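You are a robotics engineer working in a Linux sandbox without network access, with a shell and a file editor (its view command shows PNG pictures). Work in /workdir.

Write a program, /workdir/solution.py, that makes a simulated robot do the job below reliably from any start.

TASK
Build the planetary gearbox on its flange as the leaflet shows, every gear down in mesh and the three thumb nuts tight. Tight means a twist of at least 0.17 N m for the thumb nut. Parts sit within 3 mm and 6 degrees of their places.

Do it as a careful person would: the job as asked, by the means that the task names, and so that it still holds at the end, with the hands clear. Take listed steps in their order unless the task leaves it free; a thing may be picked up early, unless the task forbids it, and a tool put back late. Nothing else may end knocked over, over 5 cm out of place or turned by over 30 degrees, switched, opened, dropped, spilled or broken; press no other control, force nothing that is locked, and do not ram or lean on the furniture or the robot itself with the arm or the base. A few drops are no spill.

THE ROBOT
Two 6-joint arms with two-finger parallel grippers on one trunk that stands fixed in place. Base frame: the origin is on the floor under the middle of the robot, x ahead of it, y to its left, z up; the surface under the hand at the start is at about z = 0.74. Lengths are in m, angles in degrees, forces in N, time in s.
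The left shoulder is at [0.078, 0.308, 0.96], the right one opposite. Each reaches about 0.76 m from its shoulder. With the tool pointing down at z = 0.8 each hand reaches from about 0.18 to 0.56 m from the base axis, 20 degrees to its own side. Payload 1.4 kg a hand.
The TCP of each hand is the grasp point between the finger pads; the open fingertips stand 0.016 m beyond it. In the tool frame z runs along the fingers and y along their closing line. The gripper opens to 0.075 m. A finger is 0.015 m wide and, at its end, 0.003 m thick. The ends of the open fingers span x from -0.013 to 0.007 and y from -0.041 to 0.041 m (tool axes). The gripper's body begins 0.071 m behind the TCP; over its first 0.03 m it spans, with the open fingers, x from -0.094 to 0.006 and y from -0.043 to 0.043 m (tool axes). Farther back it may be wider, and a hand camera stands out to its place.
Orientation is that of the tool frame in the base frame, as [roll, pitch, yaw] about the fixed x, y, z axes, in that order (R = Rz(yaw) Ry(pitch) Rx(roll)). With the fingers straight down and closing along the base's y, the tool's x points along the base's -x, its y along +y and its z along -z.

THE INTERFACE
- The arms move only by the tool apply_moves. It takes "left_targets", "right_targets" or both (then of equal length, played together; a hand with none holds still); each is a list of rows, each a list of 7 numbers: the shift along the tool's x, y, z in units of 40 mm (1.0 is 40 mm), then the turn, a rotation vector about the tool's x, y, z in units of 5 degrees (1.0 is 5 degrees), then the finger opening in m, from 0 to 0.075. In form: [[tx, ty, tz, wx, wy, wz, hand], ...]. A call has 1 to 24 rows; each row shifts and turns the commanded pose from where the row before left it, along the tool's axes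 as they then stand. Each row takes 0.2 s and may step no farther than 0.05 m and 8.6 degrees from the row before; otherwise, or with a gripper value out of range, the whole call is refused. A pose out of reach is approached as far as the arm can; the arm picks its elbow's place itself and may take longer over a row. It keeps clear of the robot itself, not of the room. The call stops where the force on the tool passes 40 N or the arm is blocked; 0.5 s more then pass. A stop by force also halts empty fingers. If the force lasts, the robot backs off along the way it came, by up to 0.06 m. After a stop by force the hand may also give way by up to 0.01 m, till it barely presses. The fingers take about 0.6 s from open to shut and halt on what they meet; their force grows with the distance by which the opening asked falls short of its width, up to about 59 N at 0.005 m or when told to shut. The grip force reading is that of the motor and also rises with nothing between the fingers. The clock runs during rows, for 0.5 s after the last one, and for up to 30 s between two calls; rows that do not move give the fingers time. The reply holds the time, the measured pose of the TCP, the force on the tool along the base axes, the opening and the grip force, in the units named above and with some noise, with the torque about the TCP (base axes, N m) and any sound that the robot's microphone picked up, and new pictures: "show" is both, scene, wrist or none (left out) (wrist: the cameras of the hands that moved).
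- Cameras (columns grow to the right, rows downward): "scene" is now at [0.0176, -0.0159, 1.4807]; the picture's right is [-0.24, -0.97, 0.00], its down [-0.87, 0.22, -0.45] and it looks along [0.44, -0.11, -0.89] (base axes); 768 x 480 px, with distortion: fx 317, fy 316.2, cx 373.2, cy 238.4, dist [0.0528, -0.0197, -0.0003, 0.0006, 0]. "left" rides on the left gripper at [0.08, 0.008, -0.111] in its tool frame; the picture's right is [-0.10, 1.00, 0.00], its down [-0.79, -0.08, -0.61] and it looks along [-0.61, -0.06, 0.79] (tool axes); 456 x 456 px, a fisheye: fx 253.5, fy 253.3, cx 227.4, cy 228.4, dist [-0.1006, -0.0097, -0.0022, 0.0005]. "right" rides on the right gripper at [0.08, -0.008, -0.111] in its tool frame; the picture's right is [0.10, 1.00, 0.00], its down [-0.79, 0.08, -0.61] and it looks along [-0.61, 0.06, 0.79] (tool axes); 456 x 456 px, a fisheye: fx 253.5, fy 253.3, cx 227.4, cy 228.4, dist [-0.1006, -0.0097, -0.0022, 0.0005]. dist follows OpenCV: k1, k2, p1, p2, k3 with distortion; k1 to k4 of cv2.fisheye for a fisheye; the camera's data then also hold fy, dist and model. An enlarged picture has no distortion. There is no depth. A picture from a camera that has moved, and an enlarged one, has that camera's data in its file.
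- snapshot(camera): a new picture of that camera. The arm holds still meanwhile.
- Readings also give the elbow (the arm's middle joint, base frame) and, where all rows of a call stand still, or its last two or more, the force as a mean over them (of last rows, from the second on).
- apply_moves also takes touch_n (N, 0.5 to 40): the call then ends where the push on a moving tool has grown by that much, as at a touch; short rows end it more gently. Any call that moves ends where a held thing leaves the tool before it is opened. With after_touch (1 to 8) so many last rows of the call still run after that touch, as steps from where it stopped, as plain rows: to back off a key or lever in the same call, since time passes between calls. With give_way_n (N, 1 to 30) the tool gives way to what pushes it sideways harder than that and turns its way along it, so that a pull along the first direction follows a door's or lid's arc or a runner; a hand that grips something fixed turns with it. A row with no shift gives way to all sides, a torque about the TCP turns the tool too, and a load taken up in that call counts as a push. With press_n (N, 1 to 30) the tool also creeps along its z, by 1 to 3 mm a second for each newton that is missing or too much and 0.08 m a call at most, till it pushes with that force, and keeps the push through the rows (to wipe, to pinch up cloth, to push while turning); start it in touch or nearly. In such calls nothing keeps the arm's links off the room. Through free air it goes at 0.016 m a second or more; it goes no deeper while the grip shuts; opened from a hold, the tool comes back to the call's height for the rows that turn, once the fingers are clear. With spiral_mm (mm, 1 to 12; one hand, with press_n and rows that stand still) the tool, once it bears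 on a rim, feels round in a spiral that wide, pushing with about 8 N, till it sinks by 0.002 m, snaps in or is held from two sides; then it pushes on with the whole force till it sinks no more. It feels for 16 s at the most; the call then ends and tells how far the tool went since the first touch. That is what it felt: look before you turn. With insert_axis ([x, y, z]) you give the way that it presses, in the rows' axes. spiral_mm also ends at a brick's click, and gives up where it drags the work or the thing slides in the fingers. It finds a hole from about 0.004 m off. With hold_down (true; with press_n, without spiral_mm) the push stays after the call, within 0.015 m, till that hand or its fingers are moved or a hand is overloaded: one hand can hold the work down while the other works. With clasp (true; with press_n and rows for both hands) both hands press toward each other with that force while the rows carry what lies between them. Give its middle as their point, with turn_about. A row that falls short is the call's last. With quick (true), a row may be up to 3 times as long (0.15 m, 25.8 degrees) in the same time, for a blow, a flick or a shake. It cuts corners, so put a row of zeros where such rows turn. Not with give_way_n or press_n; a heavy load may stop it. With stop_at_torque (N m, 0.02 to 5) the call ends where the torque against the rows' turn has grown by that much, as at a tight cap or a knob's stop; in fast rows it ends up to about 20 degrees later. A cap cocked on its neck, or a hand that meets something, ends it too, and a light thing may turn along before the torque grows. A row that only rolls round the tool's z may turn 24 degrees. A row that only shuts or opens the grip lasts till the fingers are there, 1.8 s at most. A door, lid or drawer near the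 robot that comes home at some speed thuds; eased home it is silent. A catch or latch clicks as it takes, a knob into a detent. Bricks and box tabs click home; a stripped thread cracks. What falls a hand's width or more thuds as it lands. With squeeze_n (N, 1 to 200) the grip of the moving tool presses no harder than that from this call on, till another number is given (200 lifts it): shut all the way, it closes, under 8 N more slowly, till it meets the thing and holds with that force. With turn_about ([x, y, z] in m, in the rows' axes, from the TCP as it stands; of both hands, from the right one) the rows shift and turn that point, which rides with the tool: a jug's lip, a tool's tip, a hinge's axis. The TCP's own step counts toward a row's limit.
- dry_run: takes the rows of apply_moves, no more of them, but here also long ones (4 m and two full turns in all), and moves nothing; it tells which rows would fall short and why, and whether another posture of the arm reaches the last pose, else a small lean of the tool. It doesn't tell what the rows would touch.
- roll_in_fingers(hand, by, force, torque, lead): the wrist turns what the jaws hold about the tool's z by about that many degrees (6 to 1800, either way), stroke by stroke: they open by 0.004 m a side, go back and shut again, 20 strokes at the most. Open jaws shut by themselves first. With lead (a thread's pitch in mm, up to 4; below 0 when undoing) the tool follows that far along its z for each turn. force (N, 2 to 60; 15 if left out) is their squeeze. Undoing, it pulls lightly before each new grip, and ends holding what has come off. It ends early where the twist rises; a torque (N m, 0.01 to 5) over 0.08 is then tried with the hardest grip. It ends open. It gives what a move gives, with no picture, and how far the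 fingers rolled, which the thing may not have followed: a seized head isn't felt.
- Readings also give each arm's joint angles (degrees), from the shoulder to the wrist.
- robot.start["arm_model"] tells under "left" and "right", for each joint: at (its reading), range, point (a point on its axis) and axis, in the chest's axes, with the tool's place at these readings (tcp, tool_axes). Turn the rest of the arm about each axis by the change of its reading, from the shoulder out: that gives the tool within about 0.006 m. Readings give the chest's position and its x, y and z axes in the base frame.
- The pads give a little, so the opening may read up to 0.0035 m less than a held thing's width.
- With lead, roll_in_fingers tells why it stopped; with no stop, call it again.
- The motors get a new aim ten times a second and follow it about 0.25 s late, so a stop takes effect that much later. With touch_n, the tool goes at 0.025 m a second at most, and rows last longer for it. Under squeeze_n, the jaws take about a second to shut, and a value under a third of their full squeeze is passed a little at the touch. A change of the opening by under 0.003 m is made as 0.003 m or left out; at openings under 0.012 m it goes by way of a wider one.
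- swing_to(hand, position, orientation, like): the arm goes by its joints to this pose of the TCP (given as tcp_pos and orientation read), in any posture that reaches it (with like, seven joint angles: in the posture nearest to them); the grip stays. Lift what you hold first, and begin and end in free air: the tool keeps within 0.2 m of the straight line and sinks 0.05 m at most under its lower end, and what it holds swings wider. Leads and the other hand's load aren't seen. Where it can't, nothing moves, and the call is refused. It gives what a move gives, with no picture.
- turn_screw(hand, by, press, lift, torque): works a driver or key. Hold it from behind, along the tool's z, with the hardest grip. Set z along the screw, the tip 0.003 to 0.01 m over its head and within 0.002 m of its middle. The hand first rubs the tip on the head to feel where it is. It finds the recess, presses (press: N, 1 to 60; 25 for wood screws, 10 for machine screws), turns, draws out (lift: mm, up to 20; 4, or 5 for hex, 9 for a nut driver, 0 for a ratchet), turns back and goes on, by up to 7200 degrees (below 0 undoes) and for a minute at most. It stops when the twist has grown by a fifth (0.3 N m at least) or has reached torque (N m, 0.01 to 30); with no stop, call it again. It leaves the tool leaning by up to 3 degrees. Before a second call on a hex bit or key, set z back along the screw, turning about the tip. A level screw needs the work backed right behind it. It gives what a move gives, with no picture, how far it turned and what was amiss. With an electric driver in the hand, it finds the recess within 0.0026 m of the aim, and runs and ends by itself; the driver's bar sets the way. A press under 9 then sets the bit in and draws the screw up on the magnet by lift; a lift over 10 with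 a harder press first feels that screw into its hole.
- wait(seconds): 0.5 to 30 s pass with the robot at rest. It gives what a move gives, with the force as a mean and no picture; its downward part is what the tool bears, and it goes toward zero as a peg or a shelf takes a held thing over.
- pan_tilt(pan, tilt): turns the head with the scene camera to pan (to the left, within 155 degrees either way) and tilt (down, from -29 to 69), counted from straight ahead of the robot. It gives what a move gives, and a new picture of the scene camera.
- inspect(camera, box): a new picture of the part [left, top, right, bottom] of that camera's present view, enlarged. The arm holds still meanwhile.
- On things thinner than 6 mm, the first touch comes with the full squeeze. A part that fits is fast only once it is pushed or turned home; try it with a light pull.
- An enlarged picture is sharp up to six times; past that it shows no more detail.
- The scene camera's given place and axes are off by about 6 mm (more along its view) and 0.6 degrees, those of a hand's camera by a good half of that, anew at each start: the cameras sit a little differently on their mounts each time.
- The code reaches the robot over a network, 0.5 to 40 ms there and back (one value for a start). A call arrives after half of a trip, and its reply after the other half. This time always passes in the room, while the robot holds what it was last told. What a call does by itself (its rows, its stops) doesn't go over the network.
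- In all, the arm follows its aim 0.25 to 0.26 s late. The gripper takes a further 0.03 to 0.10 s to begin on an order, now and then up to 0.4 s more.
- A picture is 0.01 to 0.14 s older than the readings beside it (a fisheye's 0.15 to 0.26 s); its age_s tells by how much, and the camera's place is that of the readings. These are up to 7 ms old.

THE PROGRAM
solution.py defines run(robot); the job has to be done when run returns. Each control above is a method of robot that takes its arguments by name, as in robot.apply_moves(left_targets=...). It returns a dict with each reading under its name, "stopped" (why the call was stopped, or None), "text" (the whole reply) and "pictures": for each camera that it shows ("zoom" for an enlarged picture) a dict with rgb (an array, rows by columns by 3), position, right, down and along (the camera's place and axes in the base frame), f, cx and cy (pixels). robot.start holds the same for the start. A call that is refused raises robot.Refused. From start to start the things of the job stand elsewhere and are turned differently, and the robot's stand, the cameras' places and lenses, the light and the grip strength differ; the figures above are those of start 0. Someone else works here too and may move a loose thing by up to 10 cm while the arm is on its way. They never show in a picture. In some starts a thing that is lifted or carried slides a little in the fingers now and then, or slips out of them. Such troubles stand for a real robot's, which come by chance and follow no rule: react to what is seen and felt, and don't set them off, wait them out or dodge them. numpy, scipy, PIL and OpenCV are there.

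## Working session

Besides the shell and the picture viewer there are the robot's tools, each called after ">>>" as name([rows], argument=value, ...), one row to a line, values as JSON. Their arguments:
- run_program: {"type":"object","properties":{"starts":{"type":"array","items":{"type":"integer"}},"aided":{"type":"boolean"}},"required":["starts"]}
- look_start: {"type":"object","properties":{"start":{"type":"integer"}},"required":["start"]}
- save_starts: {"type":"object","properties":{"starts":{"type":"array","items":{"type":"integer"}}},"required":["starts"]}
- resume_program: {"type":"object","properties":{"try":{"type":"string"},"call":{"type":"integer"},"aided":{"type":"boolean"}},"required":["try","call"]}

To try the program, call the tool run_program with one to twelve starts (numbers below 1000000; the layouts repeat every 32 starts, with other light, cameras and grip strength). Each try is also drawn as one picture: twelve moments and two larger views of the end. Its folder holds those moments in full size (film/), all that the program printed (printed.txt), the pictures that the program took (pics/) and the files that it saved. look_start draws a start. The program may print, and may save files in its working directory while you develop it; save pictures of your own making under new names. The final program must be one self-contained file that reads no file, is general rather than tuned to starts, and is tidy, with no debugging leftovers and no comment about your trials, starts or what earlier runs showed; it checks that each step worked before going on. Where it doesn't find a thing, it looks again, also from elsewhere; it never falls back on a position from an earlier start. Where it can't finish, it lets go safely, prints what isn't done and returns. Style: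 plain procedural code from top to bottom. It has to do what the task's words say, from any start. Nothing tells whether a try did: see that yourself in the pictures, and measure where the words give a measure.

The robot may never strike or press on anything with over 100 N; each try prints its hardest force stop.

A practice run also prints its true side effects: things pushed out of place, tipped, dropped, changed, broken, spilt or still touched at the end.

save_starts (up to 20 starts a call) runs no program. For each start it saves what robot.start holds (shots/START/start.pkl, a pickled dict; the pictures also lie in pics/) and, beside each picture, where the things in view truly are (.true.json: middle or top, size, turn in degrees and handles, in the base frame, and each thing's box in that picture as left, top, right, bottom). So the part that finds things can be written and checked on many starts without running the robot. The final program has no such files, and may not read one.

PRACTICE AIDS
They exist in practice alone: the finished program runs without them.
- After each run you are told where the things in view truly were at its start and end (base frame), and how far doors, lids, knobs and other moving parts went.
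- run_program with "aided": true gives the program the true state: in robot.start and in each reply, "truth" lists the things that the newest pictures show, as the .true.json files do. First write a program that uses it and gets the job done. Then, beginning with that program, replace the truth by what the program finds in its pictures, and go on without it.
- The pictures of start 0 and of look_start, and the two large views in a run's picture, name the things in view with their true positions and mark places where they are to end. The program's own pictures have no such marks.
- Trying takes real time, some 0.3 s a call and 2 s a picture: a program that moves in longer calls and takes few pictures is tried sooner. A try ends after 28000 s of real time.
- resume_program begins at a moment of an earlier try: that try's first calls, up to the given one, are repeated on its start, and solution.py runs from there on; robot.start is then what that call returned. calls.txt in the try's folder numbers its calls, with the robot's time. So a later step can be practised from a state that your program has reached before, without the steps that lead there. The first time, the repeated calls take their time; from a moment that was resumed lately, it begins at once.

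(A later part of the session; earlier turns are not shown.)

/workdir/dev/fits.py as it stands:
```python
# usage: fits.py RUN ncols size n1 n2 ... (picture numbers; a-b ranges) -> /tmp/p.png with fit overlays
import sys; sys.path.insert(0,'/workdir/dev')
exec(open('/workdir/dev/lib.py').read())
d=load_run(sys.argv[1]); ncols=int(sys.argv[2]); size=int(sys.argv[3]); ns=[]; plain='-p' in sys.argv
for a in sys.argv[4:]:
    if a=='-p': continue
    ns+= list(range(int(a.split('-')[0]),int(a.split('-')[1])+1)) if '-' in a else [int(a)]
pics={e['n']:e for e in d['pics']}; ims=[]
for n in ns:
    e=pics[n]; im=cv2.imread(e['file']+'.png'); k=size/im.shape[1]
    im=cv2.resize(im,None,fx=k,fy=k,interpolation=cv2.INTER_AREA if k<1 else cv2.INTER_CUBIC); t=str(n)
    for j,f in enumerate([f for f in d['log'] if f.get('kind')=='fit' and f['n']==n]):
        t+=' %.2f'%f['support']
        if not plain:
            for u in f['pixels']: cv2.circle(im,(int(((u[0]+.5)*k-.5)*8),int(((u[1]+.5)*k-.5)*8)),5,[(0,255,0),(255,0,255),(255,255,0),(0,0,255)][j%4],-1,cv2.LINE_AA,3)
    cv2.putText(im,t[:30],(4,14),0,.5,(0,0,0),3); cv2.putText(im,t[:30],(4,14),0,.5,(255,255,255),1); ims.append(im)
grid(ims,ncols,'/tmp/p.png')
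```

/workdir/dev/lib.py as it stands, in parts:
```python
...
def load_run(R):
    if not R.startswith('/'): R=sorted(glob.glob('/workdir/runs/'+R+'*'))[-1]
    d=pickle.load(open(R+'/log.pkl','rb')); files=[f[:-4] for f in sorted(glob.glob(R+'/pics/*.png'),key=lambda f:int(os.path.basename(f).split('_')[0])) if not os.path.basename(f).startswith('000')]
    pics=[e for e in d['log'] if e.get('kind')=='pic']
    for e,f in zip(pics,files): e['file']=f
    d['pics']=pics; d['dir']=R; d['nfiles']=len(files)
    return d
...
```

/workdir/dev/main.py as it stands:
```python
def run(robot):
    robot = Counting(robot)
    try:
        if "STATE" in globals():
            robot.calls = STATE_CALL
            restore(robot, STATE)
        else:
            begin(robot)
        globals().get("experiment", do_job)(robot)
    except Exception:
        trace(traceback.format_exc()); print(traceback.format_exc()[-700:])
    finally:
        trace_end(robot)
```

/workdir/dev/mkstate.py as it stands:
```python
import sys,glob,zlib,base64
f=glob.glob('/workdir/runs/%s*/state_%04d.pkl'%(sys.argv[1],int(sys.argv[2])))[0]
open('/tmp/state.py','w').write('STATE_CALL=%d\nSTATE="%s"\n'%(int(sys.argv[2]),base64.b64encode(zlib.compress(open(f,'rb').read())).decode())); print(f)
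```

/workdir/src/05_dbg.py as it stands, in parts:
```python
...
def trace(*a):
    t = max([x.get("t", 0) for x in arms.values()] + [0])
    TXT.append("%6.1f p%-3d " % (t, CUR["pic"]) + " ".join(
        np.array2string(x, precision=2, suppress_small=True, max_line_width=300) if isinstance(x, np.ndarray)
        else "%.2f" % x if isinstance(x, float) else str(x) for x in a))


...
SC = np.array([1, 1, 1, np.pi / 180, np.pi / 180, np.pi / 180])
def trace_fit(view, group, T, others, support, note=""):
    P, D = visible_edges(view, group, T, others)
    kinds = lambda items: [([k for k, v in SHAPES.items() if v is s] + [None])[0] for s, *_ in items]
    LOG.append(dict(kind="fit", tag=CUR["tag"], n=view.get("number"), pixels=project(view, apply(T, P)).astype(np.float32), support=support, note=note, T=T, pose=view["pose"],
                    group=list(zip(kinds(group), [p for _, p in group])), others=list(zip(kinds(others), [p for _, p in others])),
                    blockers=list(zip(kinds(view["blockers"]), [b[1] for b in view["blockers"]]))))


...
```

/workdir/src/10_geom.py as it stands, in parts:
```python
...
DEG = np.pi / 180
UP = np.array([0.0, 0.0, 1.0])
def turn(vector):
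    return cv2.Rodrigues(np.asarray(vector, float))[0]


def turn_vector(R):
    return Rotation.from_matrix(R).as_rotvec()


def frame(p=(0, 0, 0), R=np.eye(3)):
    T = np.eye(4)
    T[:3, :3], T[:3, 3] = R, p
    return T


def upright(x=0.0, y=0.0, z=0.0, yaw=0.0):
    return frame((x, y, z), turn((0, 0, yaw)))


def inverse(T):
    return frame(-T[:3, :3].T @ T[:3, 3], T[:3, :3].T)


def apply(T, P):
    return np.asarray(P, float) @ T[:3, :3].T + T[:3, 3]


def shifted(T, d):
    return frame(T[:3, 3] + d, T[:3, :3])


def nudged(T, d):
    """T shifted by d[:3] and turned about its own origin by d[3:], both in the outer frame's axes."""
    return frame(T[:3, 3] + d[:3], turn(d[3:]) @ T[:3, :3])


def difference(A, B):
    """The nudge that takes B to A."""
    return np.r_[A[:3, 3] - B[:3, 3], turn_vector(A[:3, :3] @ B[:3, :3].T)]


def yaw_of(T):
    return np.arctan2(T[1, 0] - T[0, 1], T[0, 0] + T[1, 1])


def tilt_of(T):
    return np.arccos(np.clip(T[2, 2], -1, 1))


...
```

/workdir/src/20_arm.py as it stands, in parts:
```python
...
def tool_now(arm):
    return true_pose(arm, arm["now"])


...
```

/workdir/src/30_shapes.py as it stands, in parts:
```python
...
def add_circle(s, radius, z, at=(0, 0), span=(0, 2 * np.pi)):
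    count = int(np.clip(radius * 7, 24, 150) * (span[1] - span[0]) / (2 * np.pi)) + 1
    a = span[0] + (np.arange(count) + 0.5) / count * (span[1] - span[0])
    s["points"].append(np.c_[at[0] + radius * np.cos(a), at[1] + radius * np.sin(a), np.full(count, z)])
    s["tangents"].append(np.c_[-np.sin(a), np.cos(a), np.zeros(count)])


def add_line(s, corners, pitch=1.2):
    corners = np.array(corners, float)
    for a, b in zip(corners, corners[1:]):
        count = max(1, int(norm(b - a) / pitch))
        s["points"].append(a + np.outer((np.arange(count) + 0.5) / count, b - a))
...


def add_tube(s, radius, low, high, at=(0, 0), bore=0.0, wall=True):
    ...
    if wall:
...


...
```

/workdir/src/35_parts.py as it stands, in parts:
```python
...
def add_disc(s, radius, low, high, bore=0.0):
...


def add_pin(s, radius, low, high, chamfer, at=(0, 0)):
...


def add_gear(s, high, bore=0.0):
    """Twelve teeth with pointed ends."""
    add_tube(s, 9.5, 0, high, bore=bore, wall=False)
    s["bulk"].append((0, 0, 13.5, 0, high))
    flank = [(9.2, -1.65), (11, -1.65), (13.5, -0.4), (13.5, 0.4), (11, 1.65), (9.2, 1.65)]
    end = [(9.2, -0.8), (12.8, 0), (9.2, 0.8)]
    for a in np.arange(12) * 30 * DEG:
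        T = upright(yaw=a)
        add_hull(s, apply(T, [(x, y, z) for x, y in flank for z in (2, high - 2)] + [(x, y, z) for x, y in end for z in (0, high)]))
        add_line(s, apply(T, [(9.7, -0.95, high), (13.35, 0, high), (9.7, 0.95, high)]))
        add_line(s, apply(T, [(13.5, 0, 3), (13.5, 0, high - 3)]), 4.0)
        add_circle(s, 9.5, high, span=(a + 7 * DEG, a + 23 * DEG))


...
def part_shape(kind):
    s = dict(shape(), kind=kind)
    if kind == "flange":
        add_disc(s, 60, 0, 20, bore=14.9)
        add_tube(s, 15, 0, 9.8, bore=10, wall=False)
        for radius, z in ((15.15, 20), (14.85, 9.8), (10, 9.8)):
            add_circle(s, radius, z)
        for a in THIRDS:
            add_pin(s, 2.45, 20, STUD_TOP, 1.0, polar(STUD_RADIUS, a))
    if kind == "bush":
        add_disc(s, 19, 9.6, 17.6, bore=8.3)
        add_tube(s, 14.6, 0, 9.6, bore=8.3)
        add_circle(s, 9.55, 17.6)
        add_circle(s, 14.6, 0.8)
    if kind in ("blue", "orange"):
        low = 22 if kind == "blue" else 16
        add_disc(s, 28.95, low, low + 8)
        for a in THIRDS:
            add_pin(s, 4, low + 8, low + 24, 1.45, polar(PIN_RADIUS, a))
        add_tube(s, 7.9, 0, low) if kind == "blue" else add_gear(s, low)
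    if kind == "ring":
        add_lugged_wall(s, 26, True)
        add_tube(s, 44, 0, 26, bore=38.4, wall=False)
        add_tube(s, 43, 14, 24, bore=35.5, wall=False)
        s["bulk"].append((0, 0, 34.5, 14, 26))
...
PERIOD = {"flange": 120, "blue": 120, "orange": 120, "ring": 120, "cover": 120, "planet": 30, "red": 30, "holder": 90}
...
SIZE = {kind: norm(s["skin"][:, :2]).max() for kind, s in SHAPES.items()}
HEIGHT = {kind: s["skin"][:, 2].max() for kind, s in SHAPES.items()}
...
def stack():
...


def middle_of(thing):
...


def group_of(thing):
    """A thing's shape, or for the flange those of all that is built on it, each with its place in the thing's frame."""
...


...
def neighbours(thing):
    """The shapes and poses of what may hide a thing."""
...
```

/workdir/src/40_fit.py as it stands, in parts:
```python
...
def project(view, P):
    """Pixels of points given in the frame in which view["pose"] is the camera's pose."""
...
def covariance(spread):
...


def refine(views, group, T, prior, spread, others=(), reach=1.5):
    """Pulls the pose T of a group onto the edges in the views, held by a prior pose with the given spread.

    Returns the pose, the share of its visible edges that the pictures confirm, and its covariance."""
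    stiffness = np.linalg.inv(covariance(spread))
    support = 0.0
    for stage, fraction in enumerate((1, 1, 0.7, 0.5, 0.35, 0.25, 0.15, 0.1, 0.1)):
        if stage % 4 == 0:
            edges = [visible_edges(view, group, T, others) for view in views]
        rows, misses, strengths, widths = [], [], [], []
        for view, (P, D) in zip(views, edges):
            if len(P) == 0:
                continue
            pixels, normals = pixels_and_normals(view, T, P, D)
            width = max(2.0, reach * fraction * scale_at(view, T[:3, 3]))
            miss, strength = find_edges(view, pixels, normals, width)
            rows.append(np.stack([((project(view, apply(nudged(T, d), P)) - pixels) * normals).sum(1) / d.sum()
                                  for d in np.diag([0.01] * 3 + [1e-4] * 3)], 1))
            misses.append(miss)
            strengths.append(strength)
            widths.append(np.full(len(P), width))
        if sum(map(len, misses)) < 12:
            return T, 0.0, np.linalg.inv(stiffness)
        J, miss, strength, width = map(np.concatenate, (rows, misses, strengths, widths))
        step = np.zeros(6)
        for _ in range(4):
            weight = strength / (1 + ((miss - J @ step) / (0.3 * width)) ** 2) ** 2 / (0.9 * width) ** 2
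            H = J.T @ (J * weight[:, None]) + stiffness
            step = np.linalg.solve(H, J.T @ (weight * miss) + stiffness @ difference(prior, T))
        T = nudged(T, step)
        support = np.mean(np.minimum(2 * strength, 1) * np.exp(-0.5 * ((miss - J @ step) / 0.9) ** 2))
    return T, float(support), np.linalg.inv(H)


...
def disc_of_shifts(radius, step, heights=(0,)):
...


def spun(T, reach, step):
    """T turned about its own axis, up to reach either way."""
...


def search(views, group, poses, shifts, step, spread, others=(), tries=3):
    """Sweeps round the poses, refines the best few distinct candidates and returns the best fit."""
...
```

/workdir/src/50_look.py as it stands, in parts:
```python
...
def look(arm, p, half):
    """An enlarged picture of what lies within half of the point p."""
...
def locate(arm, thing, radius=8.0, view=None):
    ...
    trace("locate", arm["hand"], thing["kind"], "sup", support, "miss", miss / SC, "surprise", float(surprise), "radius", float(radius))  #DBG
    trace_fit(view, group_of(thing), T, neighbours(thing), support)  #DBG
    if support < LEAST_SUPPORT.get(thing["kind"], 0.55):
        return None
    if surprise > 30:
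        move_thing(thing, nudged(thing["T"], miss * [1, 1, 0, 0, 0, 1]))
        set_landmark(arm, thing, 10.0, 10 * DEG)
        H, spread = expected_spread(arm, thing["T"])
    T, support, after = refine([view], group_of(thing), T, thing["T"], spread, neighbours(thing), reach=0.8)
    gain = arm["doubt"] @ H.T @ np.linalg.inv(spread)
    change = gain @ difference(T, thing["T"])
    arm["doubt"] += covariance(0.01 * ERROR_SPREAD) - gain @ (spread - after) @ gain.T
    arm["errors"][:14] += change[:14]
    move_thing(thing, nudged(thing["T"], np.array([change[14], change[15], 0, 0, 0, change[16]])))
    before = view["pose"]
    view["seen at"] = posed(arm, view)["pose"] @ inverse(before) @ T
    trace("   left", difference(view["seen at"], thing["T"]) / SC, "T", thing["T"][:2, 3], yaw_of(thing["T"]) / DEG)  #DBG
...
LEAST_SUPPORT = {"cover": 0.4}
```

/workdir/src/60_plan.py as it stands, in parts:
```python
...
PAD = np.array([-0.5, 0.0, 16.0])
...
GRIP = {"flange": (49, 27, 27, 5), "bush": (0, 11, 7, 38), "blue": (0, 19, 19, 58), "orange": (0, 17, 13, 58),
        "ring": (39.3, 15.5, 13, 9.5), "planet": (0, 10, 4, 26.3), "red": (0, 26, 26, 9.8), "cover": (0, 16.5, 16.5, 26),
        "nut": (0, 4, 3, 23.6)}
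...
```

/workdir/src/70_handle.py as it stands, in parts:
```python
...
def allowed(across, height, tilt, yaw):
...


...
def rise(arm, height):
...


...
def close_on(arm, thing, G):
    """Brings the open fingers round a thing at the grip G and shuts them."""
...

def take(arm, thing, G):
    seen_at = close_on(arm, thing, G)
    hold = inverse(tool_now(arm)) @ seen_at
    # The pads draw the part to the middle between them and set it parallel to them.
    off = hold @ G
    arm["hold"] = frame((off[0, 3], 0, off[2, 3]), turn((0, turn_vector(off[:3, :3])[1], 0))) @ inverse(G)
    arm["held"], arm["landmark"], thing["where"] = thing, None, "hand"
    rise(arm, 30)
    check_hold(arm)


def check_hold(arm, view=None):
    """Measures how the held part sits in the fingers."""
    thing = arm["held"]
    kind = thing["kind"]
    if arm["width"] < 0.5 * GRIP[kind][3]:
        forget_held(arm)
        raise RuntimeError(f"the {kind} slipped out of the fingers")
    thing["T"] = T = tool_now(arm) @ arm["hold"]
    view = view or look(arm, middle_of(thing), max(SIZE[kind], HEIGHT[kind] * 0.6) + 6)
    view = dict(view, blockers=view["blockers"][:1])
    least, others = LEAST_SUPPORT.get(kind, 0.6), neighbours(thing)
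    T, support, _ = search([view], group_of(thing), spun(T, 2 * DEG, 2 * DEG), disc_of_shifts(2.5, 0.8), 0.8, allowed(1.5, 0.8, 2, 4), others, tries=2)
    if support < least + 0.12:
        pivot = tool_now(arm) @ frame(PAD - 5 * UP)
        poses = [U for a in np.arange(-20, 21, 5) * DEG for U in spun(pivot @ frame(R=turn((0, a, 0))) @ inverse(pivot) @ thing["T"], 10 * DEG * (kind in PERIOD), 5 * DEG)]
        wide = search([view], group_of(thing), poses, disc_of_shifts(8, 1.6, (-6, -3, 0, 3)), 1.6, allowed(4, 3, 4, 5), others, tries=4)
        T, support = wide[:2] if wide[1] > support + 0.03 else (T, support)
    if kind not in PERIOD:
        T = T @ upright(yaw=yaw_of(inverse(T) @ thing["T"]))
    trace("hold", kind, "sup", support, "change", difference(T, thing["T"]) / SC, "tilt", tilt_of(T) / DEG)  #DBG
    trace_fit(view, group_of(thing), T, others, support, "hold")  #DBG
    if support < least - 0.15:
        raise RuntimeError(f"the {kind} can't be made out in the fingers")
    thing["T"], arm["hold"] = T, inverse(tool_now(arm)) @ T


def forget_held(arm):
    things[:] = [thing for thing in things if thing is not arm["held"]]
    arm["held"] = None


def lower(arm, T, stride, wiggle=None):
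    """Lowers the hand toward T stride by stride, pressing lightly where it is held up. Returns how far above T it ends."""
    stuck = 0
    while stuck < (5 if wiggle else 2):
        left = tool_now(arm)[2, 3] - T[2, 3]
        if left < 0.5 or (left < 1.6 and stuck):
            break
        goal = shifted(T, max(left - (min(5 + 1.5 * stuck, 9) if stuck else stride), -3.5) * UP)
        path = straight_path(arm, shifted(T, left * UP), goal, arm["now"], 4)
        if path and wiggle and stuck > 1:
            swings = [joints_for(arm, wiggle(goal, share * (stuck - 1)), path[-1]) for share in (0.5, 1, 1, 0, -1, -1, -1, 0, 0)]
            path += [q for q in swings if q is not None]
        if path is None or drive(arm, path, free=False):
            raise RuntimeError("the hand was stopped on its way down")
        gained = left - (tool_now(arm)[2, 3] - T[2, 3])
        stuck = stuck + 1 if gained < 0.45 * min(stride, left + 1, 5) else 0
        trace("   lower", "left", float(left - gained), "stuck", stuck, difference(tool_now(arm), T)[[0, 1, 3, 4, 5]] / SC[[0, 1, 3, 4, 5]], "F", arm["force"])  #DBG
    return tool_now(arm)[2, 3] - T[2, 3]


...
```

```bash
cd /workdir; python3 - <<'EOF'
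def sub(f,a,b,n=1):
    s=open(f).read(); assert s.count(a)>=1,(f,a); open(f,'w').write(s.replace(a,b) if n==0 else s.replace(a,b,n))
f='src/40_fit.py'
sub(f,'''def refine(views, group, T, prior, spread, others=(), reach=1.5):
    """Pulls the pose T of a group onto the edges in the views, held by a prior pose with the given spread.

    Returns the pose, the share of its visible edges that the pictures confirm, and its covariance."""
    stiffness = np.linalg.inv(covariance(spread))
''','''def refine(views, group, T, prior, spread, others=(), reach=1.5, slack=1e-5):
    """Pulls the pose T of a group onto the edges in the views, held by a prior pose with the given spread.

    Its size may be off by the share slack. Returns the pose, the share of its edges that are confirmed, and the pose's covariance."""
    stiffness = np.diag(np.r_[np.zeros(6), slack ** -2])
    stiffness[:6, :6] = np.linalg.inv(covariance(spread))
''')
sub(f,'''            rows.append(np.stack([((project(view, apply(nudged(T, d), P)) - pixels) * normals).sum(1) / d.sum()
                                  for d in np.diag([0.01] * 3 + [1e-4] * 3)], 1))
''','''            rows.append(np.stack([((project(view, apply(nudged(T, d[:6]), P * (1 + d[6]))) - pixels) * normals).sum(1) / d.sum()
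                                  for d in np.diag([0.01] * 3 + [1e-4] * 4)], 1))
''')
sub(f,'return T, 0.0, np.linalg.inv(stiffness)','return T, 0.0, covariance(spread)')
sub(f,'step = np.zeros(6)\n        for _ in range(4):','step = np.zeros(7)\n        for _ in range(4):')
sub(f,'stiffness @ difference(prior, T))\n        T = nudged(T, step)','stiffness[:, :6] @ difference(prior, T))\n        T = nudged(T, step[:6])')
sub(f,'return T, float(support), np.linalg.inv(H)','return T, float(support), np.linalg.inv(H)[:6, :6]')
f='src/50_look.py'
sub(f,'spread, neighbours(thing), reach=0.8)','spread, neighbours(thing), 0.8, 0.1 / SIZE[thing["kind"]])')
f='src/35_parts.py'
sub(f,'add_line(s, apply(T, [(9.7, -0.95, high), (13.35, 0, high), (9.7, 0.95, high)]))','add_line(s, apply(T, [(9.9, -0.95, high), (13.25, 0, high), (9.9, 0.95, high)]))')
sub(f,'add_circle(s, 9.5, high, span','add_circle(s, 9.75, high, span')
sub(f,'add_tube(s, 9.5, 0, high, bore=bore, wall=False)','add_tube(s, 9.7, 0, high, bore=bore, wall=False)')
sub(f,'add_disc(s, 19, 9.6, 17.6, bore=8.3)','add_disc(s, 18.9, 9.6, 17.6, bore=8.3)')
sub(f,'add_disc(s, 28.95, low','add_disc(s, 28.87, low')
sub(f,'((15.15, 20), (14.85, 9.8), (10, 9.8))','((15.2, 20), (10.05, 9.8))')
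sub(f,'add_pin(s, 2.45, 20','add_pin(s, 2.5, 20')
f='src/70_handle.py'
s=open(f).read()
a=s.index('def take(arm'); b=s.index('def forget_held')
s=s[:a]+'''def take(arm, thing, G):
    seen_at = close_on(arm, thing, G)
    # The pads draw the part to the middle between them and set it parallel to them.
    off = inverse(tool_now(arm)) @ seen_at @ G
    arm["hold"] = frame((off[0, 3], 0, off[2, 3]), turn((0, turn_vector(off[:3, :3])[1], 0))) @ inverse(G)
    arm["held"], arm["landmark"], arm["depth error"], thing["where"] = thing, None, np.zeros(3), "hand"
    # While the part still stands its height is known, which tells how far off the distance judged by its size is.
    height = (tool_now(arm) @ arm["hold"])[2, 3]
    check_hold(arm)
    ray = arm["hold"][:3, 3] - arm["mount"][:3, 3]
    arm["depth error"] = ray * np.clip((thing["T"][2, 3] - height) / (tool_now(arm)[2, :3] @ ray), -0.015, 0.015)
    arm["hold"] = shifted(arm["hold"], -arm["depth error"])
    trace("   depth error", arm["depth error"])  #DBG
    rise(arm, 30)
    check_hold(arm)


def check_hold(arm):
    """Measures how the held part sits in the fingers."""
    thing, tool = arm["held"], tool_now(arm)
    kind = thing["kind"]
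    if arm["width"] < 0.5 * GRIP[kind][3]:
        forget_held(arm)
        raise RuntimeError(f"the {kind} slipped out of the fingers")
    thing["T"] = before = tool @ shifted(arm["hold"], arm["depth error"])
    view = look(arm, middle_of(thing), max(SIZE[kind], HEIGHT[kind] * 0.6) + 6)
    view = dict(view, blockers=view["blockers"][:1])
    least, others = LEAST_SUPPORT.get(kind, 0.6), neighbours(thing)
    T, support, _ = search([view], group_of(thing), spun(before, 2 * DEG, 2 * DEG), disc_of_shifts(2.5, 0.8), 0.8, allowed(2, 2, 2, 4), others, tries=2)
    if support < least + 0.12:
        pivot = tool @ frame(PAD - 5 * UP)
        poses = [U for a in np.arange(-20, 21, 5) * DEG for U in spun(pivot @ frame(R=turn((0, a, 0))) @ inverse(pivot) @ before, 10 * DEG * (kind in PERIOD), 5 * DEG)]
        wide = search([view], group_of(thing), poses, disc_of_shifts(8, 1.6, (-6, -3, 0, 3)), 1.6, allowed(4, 3, 4, 5), others, tries=4)
        T, support = wide[:2] if wide[1] > support + 0.03 else (T, support)
    if kind not in PERIOD:
        T = T @ upright(yaw=yaw_of(inverse(T) @ before))
    trace("hold", kind, "sup", support, "change", difference(T, before) / SC, "tilt", tilt_of(T) / DEG)  #DBG
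    trace_fit(view, group_of(thing), T, others, support, "hold")  #DBG
    if support < least - 0.15:
        raise RuntimeError(f"the {kind} can't be made out in the fingers")
    arm["hold"] = shifted(inverse(tool) @ T, -arm["depth error"])
    thing["T"] = tool @ arm["hold"]


'''+s[b:]
s=s.replace('(left < 1.6 and stuck)','(left < 2.3 and stuck)')
open(f,'w').write(s)
EOF
python3 dev/bias.py planet,bush,blue 012 | grep free; python3 dev/mkstate.py 012 288; ./build.sh /tmp/state.py dev/main.py; sed -n 286,290p runs/012_start3/calls.txt
```

```text
planet free z [0.85 0.21] mean 0.53
bush free z [-1.06 -0.08] mean -0.57
blue free z [-0.62 -0.75] mean -0.68
/workdir/runs/012_start3/state_0288.pkl
1965 solution.py
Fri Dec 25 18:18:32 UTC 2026
286 400.8 s apply_moves
287 401.7 s apply_moves
288 401.7 s inspect
289 407.7 s apply_moves
290 409.0 s apply_moves
```

>>> resume_program(try="012_start3", call=288, aided=true)

```text
start 3: the program ran to its end; ended at 1309 s after 653 calls; force stops 0; side effects: gear cover is still touched; picture: runs/013_start3/film.png
truly, at the start (base frame, m): gearbox flange middle [0.465, 0.041, 0.791], turned 86.0 degrees; bronze bush middle [0.551, 0.349, 0.749], turned -115.0 degrees; blue output carrier middle [0.399, 0.176, 0.763], turned 135.0 degrees; orange sun carrier middle [0.389, -0.371, 0.76], turned -57.0 degrees; ring gear middle [0.558, 0.239, 0.753], turned -72.0 degrees; planet gear middle [0.323, 0.32, 0.749], turned 19.0 degrees; planet gear middle [0.451, 0.491, 0.749], turned -170.0 degrees; planet gear middle [0.3, 0.37, 0.749], turned 83.0 degrees; ring gear middle [0.464, -0.143, 0.753], turned 96.0 degrees; planet gear middle [0.422, -0.24, 0.749], turned -58.0 degrees; planet gear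 middle [0.368, -0.11, 0.749], turned -172.0 degrees; planet gear middle [0.565, -0.227, 0.749], turned 113.0 degrees; red sun gear middle [0.289, 0.189, 0.764], turned 1.0 degrees; gearbox cover middle [0.309, 0.058, 0.753], turned -74.0 degrees; thumb nut middle [0.622, -0.045, 0.746], turned 171.0 degrees; thumb nut middle [0.299, -0.135, 0.746], turned -57.0 degrees
truly, at the end (base frame, m): gearbox flange middle [0.322, 0.037, 0.791], turned 77.0 degrees; bronze bush middle [0.323, 0.037, 0.759], turned 92.0 degrees; blue output carrier middle [0.323, 0.038, 0.769], turned 73.0 degrees; orange sun carrier middle [0.323, 0.038, 0.798], turned -1.0 degrees; ring gear middle [0.324, 0.032, 0.799], turned -163.0 degrees; planet gear middle [0.3, 0.045, 0.785], turned -6.0 degrees; planet gear middle [0.323, 0.062, 0.811], turned 143.0 degrees; planet gear middle [0.328, 0.014, 0.785], turned 24.0 degrees; ring gear middle [0.316, 0.039, 0.773], turned 77.0 degrees; planet gear middle [0.344, 0.026, 0.811], turned -40.0 degrees; planet gear middle [0.341, 0.054, 0.785], turned -125.0 degrees; planet gear middle [0.302, 0.026, 0.811], turned 116.0 degrees; red sun gear middle [0.322, 0.038, 0.826], turned -24.0 degrees; gearbox cover middle [0.328, 0.043, 0.874], turned -42.0 degrees; thumb nut middle [0.622, -0.045, 0.746], turned 171.0 degrees; thumb nut middle [0.299, -0.135, 0.746], turned -57.0 degrees
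^^^
  File "solution.py", line 1941, in do_job
    build_next()
    ~~~~~~~~~~^^
  File "solution.py", line 1886, in build_next
    check_seated(arm, fit_in(arm, S))
                      ~~~~~~^^^^^^^^
  File "solution.py", line 1816, in fit_in
    T, S, depth = line_up(arm, S, offset)
                  ~~~~~~~^^^^^^^^^^^^^^^^
  File "solution.py", line 1780, in line_up
    T, S, depth = aim_at_seat(arm, S)
                  ~~~~~~~~~~~^^^^^^^^
  File "solution.py", line 1763, in aim_at_seat
    local = see_work(arm)[1]
            ~~~~~~~~^^^^^
  File "solution.py", line 1739, in see_work
    raise RuntimeError("the flange is not where it was")
RuntimeError: the flange is not where it was
```

```bash
cd /workdir; cut -c1-150 runs/013_start3/log.txt | grep -E 'BUILD|SHIFT|FIT|SEATED|dipped|grip|depth|stuck [1-9]|STOP|CHECK' | cut -c8-; tail -42 runs/013_start3/log.txt | head -14 | cut -c1-150
```

```text
p0   CHECKPOINT 288 built 3
p1   BUILD 3 planet left [297.39 371.14] lean 8.00 twist -22.62
p2   grip planet width 25.10 squeeze 60.30 [ 0.63  0.06 -0.04 -0.55 -0.18  0.06]
p3      depth error [ 0.1   0.01 -0.17]
p10     dipped 0.68 [ 0.91  0.71 16.68 -0.31  0.25  0.16]
p10     lower left 1.46 stuck 1 [-0.06  2.11 -0.17 -0.23  0.28] F [-0.3   1.5   6.04]
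p10  FIT planet left 1.46 of 16.00
p11  SEATED planet sup 0.71 [ 0.01  0.06  0.11 -0.42 -0.2   4.09]
p11  CHECKPOINT 334 built 4
p12  BUILD 4 planet left [319.78 320.79] lean 0.00 twist 5.41
p13  grip planet width 25.10 squeeze 59.80 [ 0.47  0.52 -0.29 -0.03 -0.11  0.11]
p14     depth error [ 0.09  0.01 -0.16]
p21     dipped -0.91 [ 0.12  0.72 15.09 -0.35  0.39  0.17]
p21     lower left 1.27 stuck 1 [-1.02  1.03 -0.22  0.07  0.15] F [-0.4   1.11  5.88]
p21  FIT planet left 1.27 of 16.00
p22  SEATED planet sup 0.74 [ 0.07  0.22  1.14 -0.88 -0.28 -3.68]
p22  CHECKPOINT 373 built 5
p23  BUILD 5 planet right [ 365.9  -111.14] lean 8.00 twist -1.05
p24  grip planet width 25.10 squeeze 59.80 [-0.48 -0.04 -0.09  0.02 -0.01 -0.06]
p25     depth error [ 0.04 -0.   -0.07]
p32     dipped -1.80 [-1.12 -0.37 14.2  -0.18  0.17 -0.05]
p32     lower left 11.07 stuck 1 [-0.74 -0.64 -0.17  0.02 -0.09] F [1.48 2.65 7.45]
p32     lower left 11.22 stuck 2 [-1.2  -0.15 -0.13 -0.01 -0.04] F [1.37 2.73 7.45]
p32     lower left 11.02 stuck 3 [-1.65  0.67  0.14  0.25 -0.21] F [2.51 3.01 8.13]
p32     lower left 11.09 stuck 4 [-0.31  0.21  0.3   0.24 -0.36] F [1.44 1.51 8.14]
p32     lower left 10.89 stuck 5 [ 0.21  0.12  0.07 -0.03 -0.19] F [-5.2  -7.22  4.18]
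p32  FIT planet left 10.89 of 16.00
p38     dipped -1.29 [-0.66 -0.42 14.71  0.11  0.07 -0.41]
p38     lower left 11.15 stuck 1 [-0.63 -0.31 -0.04  0.01  0.12] F [1.48 2.44 7.04]
p38     lower left 11.13 stuck 2 [-0.17 -0.58 -0.03  0.    0.03] F [0.76 1.11 6.63]
p38     lower left 10.73 stuck 3 [-0.86  0.52  0.19  0.17 -0.16] F [-0.86 -0.83  6.8 ]
p38     lower left 10.87 stuck 4 [-0.01  0.62  0.02 -0.16 -0.35] F [-5.41 -7.43  3.87]
p38     lower left 10.72 stuck 5 [ 1.41 -0.09  0.06 -0.01 -0.36] F [-5.47 -6.94  3.74]
p38  FIT planet left 10.72 of 16.00
p44     dipped -2.10 [ 0.68 -0.54 13.9  -0.15  0.36  0.23]
p44     lower left 10.82 stuck 1 [-0.26  0.01 -0.34  0.39 -0.  ] F [2.86 3.07 7.78]
p44     lower left 10.91 stuck 2 [-0.64  0.36 -0.29  0.38  0.03] F [3.73 4.69 8.  ]
p44     lower left 10.66 stuck 3 [-0.41  0.47 -0.27  0.12 -0.52] F [3.32 3.77 9.28]
p44     lower left 10.55 stuck 4 [ 0.34  0.42  0.09 -0.06 -0.06] F [5.75 6.92 1.52]
p44     lower left 0.55 stuck 1 [ 1.2  -1.45 -0.29 -0.14  0.02] F [-1.45 -1.44  4.65]
p44  FIT planet left 0.55 of 16.00
p45  SEATED planet sup 0.84 [  0.04  -0.06   0.62   0.47   0.12 -11.35]
p45  CHECKPOINT 471 built 6
p46  BUILD 6 orange right [ 387.15 -373.48] lean 0.00 twist -1.55
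p47  grip orange width 56.30 squeeze 60.10 [-0.07  0.46 -0.98  0.07 -0.14 -0.17]
p48     depth error [-0.38  0.02  0.62]
p55     dipped -1.82 [-0.95  0.32 14.18 -0.4   0.18 -0.28]
p55     lower left 0.87 stuck 1 [-1.62 -0.96 -0.32  0.09  0.19] F [0.73 0.55 5.47]
p55  FIT orange left 0.87 of 16.00
p57  SEATED orange sup 0.78 [-0.29 -0.41 -1.84  1.69 -0.82 -0.01]
p57  CHECKPOINT 512 built 7
p58  BUILD 7 ring left [552.14 237.69] lean 8.00 twist -21.93
p59  grip ring width 8.60 squeeze 60.00 [ 3.01 -0.15  2.93 -0.25  0.08 -0.21]
p60     depth error [ 0.73  0.43 -1.39]
p69     dipped -0.74 [ 0.26  1.2  56.26 -1.16  1.05  0.07]
p69     lower left 56.22 stuck 1 [-0.55  0.84 -0.3   0.12  0.07] F [ 4.37 -3.76 10.91]
p69     lower left 56.21 stuck 2 [-0.64  0.48 -0.29  0.07  0.07] F [ 2.73 -1.92  7.88]
p69     lower left 55.99 stuck 3 [-0.35  0.6  -0.34  0.08 -0.51] F [ 2.71 -1.6   7.39]
p69     lower left 55.94 stuck 4 [-0.18  1.88 -0.49 -0.17  0.14] F [ 5.33 -5.53  3.04]
p69     lower left 55.95 stuck 5 [ 0.13  2.56 -0.21 -0.31 -0.13] F [ 5.47 -5.07  3.34]
p69  FIT ring left 55.95 of 57.00
p73     dipped -1.10 [ 0.9   0.01 55.9  -0.44  1.39 -0.1 ]
p73     lower left 56.08 stuck 1 [-0.44 -0.16 -0.25 -0.13  0.32] F [ 4.42 -3.63 11.36]
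p73     lower left 56.01 stuck 2 [ 0.31  0.42 -0.28 -0.17  0.27] F [ 3.14 -3.77  8.22]
p73     lower left 56.29 stuck 3 [-0.08 -0.39 -0.33 -0.25 -0.21] F [ 3.09 -2.1   7.71]
p73  FIT ring left -0.65 of 57.00
p75  SEATED ring sup 0.72 [ 0.26 -0.22 -0.33  0.2   0.25 -0.33]
p75  CHECKPOINT 607 built 8
p76  BUILD 8 planet right [ 419.67 -243.16] lean 8.00 twist -7.62
p77  grip planet width 25.10 squeeze 59.70 [ 0.57  0.78 -0.23 -0.14  0.01 -0.19]
p78     depth error [-0.34  0.02  0.53]
p83     dipped -2.56 [-0.47 -0.22 13.44 -0.87 -0.19  0.26]
p83     lower left 1.32 stuck 1 [-1.63 -0.79 -0.36  0.41  0.18] F [2.75 3.13 7.11]
p83  FIT planet left 1.32 of 16.00
p84  SEATED planet sup 0.84 [ 0.01 -0.13  0.15  0.65 -0.37 -2.85]
p84  CHECKPOINT 645 built 9
p85  BUILD 9 planet left [447.9  490.94] lean 8.00 twist -2.25
p87  grip planet width 25.10 squeeze 60.10 [ 0.75  1.25  0.26 -0.39  0.07  0.26]
p88     depth error [ 0.47  0.04 -0.83]
p93     dipped -0.90 [-0.16  0.26 15.1   0.01 -0.19 -0.28]
p93  FIT planet left 0.38 of 16.00
p94  SEATED planet sup 0.71 [-0.14  0.07  0.21 -0.59 -0.93  2.85]
p94  CHECKPOINT 685 built 10
p96  BUILD 10 planet right [ 560.26 -229.29] lean 16.00 twist -40.52
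p98  grip planet width 24.60 squeeze 59.60 [ 0.45  0.47 -1.    0.11 -0.14 -0.39]
p99     depth error [-1.27  0.07  2.07]
p104    dipped 2.63 [ 0.08  0.55 18.63  0.02 -0.17  0.24]
p104    lower left 18.57 stuck 1 [ 0.21  0.18  0.   -0.09  0.08] F [-1.51 -1.99  6.52]
p104    lower left 18.52 stuck 2 [-0.28  0.74  0.06 -0.16  0.18] F [1.01 1.67 8.47]
p104    lower left 18.29 stuck 3 [ 1.48  3.38  0.67 -0.55  0.04] F [3.94 5.3  2.72]
p104    lower left 18.33 stuck 4 [ 4.22  3.93  1.32 -1.12 -0.37] F [2.98 5.74 2.19]
p104    lower left 18.52 stuck 5 [ 5.24  5.47  1.53 -1.32 -0.66] F [3.21 6.28 2.48]
p104 FIT planet left 18.52 of 16.00
p114    dipped 2.51 [ 0.88  1.47 18.51 -0.26  1.31  1.34]
p114    lower left 18.32 stuck 1 [-0.72  2.1  -0.15  0.5   0.57] F [ 2.28  2.71 10.64]
p114    lower left 18.31 stuck 2 [ 0.55  1.17 -0.11  0.43  0.29] F [1.42 2.69 9.49]
p114    lower left 18.16 stuck 3 [ 1.79  3.91  0.71 -0.51 -0.08] F [3.85 4.86 2.95]
p114    lower left 18.25 stuck 4 [ 4.97  5.01  1.2  -0.89 -0.  ] F [3.41 5.94 2.66]
p114    lower left 18.24 stuck 5 [ 5.25  5.56  1.44 -1.44 -0.39] F [3.29 6.28 1.7 ]
p114 FIT planet left 18.24 of 16.00
p124    dipped 2.27 [ 1.76  0.86 18.27 -0.64  1.38  0.93]
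p124    lower left 18.29 stuck 1 [ 0.28  1.01 -0.21  0.27  0.35] F [2.35 2.39 9.98]
p124    lower left 18.03 stuck 2 [ 0.66  1.07 -0.13  0.17  0.12] F [1.85 2.64 9.77]
p124    lower left 18.05 stuck 3 [ 2.74  2.78  0.94 -1.01 -0.31] F [2.96 5.29 3.14]
p124    lower left 17.95 stuck 4 [ 4.62  4.5   1.32 -0.97 -0.42] F [3.12 6.23 2.16]
p124    lower left 18.01 stuck 5 [ 5.62  6.29  1.4  -1.42 -0.31] F [2.78 5.77 2.91]
p124 FIT planet left 18.01 of 16.00
p130    dipped -3.59 [-0.72 -1.16 12.41 -0.5   0.75 -0.8 ]
p130    lower left 2.12 stuck 1 [-1.    1.62  0.11  0.18  0.12] F [-0.37  0.26  7.84]
p130 FIT planet left 2.12 of 16.00
p132 SEATED planet sup 0.82 [-0.03  0.32  3.11 -1.07  0.   -3.8 ]
p132 CHECKPOINT 848 built 11
p133 BUILD 11 red left [286.8 188.9] lean 0.00 twist 11.41
p134 grip red width 8.80 squeeze 60.20 [ 0.36  0.53 -0.77 -0.57  0.33  0.61]
p135    depth error [ 0.19  0.01 -0.37]
p146    dipped 0.30 [ 0.94  1.12 18.3  -1.01  1.08  0.5 ]
p146    lower left 18.47 stuck 1 [ 0.51  0.87 -0.71  0.73  0.19] F [ 4.08 -1.58  8.03]
p146    lower left 18.41 stuck 2 [ 0.43  0.88 -0.69  0.69  0.17] F [ 6.38 -3.84  8.55]
p146    lower left 18.44 stuck 3 [ 0.79  0.54 -0.53  0.4   0.27] F [-4.58  2.99  3.38]
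p146    lower left 18.38 stuck 4 [-0.02  1.61 -0.33  0.42  0.02] F [ 1.34 -2.05  7.19]
p146    lower left 0.74 stuck 1 [ 0.05  1.69 -0.18 -0.03  0.22] F [ 1.04 -0.09  5.28]
p146 FIT red left 0.74 of 18.00
p148 SEATED red sup 0.73 [ 0.27  0.35  0.53 -1.22  0.6  -3.63]
p148 CHECKPOINT 920 built 12
p149 BUILD 12 cover left [424.72 352.9 ] lean 0.00 twist 7.98
p150 grip cover width 24.90 squeeze 59.90 [ 0.95  0.4   0.54 -0.22 -0.12  0.34]
p151    depth error [-0.21 -0.02  0.39]
S, depth = line_up(arm, S, offset)
S, depth = aim_at_seat(arm, S)
1280.2 p148    carrier 0.37 [-0.03 -0.16  0.   -0.   -0.01 -0.65]
1280.2 p148 SEATED red sup 0.73 [ 0.27  0.35  0.53 -1.22  0.6  -3.63]
1280.2 p148 CHECKPOINT 920 built 12
1280.2 p148    travel left 135 0 spare 5.07 rows 17 [427.57 352.5  818.  ]
1287.3 p149 locate left cover sup 0.76 miss [-4.32  0.74 -0.74  0.06  0.11  0.66] surprise 3.81 radius 14.00
1287.3 p149    left [-0.41  0.11 -0.42  0.06  0.09  0.01] T [424.72 352.9 ] 75.48
1287.3 p149 BUILD 12 cover left [424.72 352.9 ] lean 0.00 twist 7.98
1287.3 p149    travel left 0 0 spare 2.00 rows 2 [424.22 352.99 795.  ]
1290.0 p150 locate left cover sup 0.73 miss [-0.38 -0.32 -0.64  0.03  0.09 -0.09] surprise 1.83 radius 8.00
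1290.0 p150    left [-0.3  -0.13 -0.36  0.03  0.07 -0.03] T [424.67 352.72] 75.43
1297.2 p150    settled 3 [-0.65 -0.41 -0.56  0.24  0.05 -0.35]
1298.7 p150 grip cover width 24.90 squeeze 59.90 [ 0.95  0.4   0.54 -0.22 -0.12  0.34]
1298.7 p151 hold cover sup 0.78 change [ 0.57  0.2  -0.39  0.83  0.08 -0.15] tilt 0.64
1298.7 p151    depth error [-0.21 -0.02  0.39]
```

```bash
cd /workdir; for r in runs/009_* runs/007_* runs/012* runs/013*; do echo $r $(stat -c %y $r/pics/* | sort | sed -n '1p;$p' | cut -c12-19) $(stat -c %y $r/film.png | cut -c12-19); done; stat -c '%y %n' runs/013*/state* | cut -c12-19,36-; cat runs/013*/printed.txt | head -5; tail -3 runs/013*/calls.txt; grep -n 'p15[1-9]' runs/013_start3/log.txt | cut -c1-150 | head -20
```

```text
runs/009_start0 00:00:00 00:00:00 00:00:00
runs/009_start2 00:00:00 00:00:00 00:00:00
runs/009_start33 00:00:00 00:00:00 00:00:00
runs/009_start37 00:00:00 00:00:00 00:00:00
runs/009_start41 00:00:00 00:00:00 00:00:00
runs/009_start8 00:00:00 00:00:00 00:00:00
runs/007_start3 00:00:00 00:00:00 00:00:00
runs/007_start4 00:00:00 00:00:00 00:00:00
runs/007_start6 00:00:00 00:00:00 00:00:00
runs/012_start3 00:00:00 00:00:00 00:00:00
runs/013_start3 00:00:00 00:00:00 00:00:00
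18:22:55 runs/013_start3/state_0288.pkl
18:24:02 runs/013_start3/state_0334.pkl
18:24:58 runs/013_start3/state_0373.pkl
18:28:19 runs/013_start3/state_0471.pkl
18:29:20 runs/013_start3/state_0512.pkl
18:31:57 runs/013_start3/state_0607.pkl
18:33:00 runs/013_start3/state_0645.pkl
18:34:17 runs/013_start3/state_0685.pkl
18:42:06 runs/013_start3/state_0848.pkl
18:45:28 runs/013_start3/state_0920.pkl
^^^
  File "solution.py", line 1941, in do_job
    build_next()
    ~~~~~~~~~~^^
  File "solution.py", line 1886, in build_next
939 1307.8 s inspect
940 1308.0 s inspect
941 1308.8 s inspect
517:1298.7 p151 hold cover sup 0.78 change [ 0.57  0.2  -0.39  0.83  0.08 -0.15] tilt 0.64
518:1298.7 p151    depth error [-0.21 -0.02  0.39]
519:1301.9 p152 hold cover sup 0.87 change [-0.05  0.01  0.06 -0.02  0.06 -0.05] tilt 0.85
520:1301.9 p152    travel left 135 0 spare 2.00 rows 18 [321.15  36.22 893.97]
521:1307.8 p153 hold cover sup 0.83 change [ 0.02 -0.01 -0.05 -0.02 -0.1   0.01] tilt 0.67
522:1307.8 p154 locate left flange sup 0.39 miss [ 2.09  1.47  0.31 -0.   -0.03 -2.17] surprise 1.18 radius 11.55
523:1307.8 p155 locate left flange sup 0.53 miss [ 0.43  0.69  0.25 -0.08 -0.05 -0.14] surprise 0.56 radius 30.00
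524:1307.8 p155 Traceback (most recent call last):
```

```bash
cd /workdir; ls runs/013*/pics | grep png | sed -n '1,3p;118,124p' | tr '\n' ' '; python3 - <<'EOF'
exec(open('/workdir/dev/lib.py').read())
d=load_run('013'); print(len(d['pics']),d['nfiles'])
EOF
```

```text
1001_zoom.png 1002_zoom.png 1003_zoom.png 818_zoom.png 828_zoom.png 829_zoom.png 839_zoom.png 840_zoom.png 849_zoom.png 850_zoom.png 155 156
```

```bash
cd /workdir; python3 - <<'EOF'
s=open('dev/lib.py').read()
s=s.replace("    for e,f in zip(pics,files): e['file']=f","    for e,f in zip(pics,files[max(0,len(files)-len(pics)):]): e['file']=f")
open('dev/lib.py','w').write(s)
EOF
python3 dev/fits.py 013 3 480 31 32 45 57 148 154
```

```text
(no output)
```

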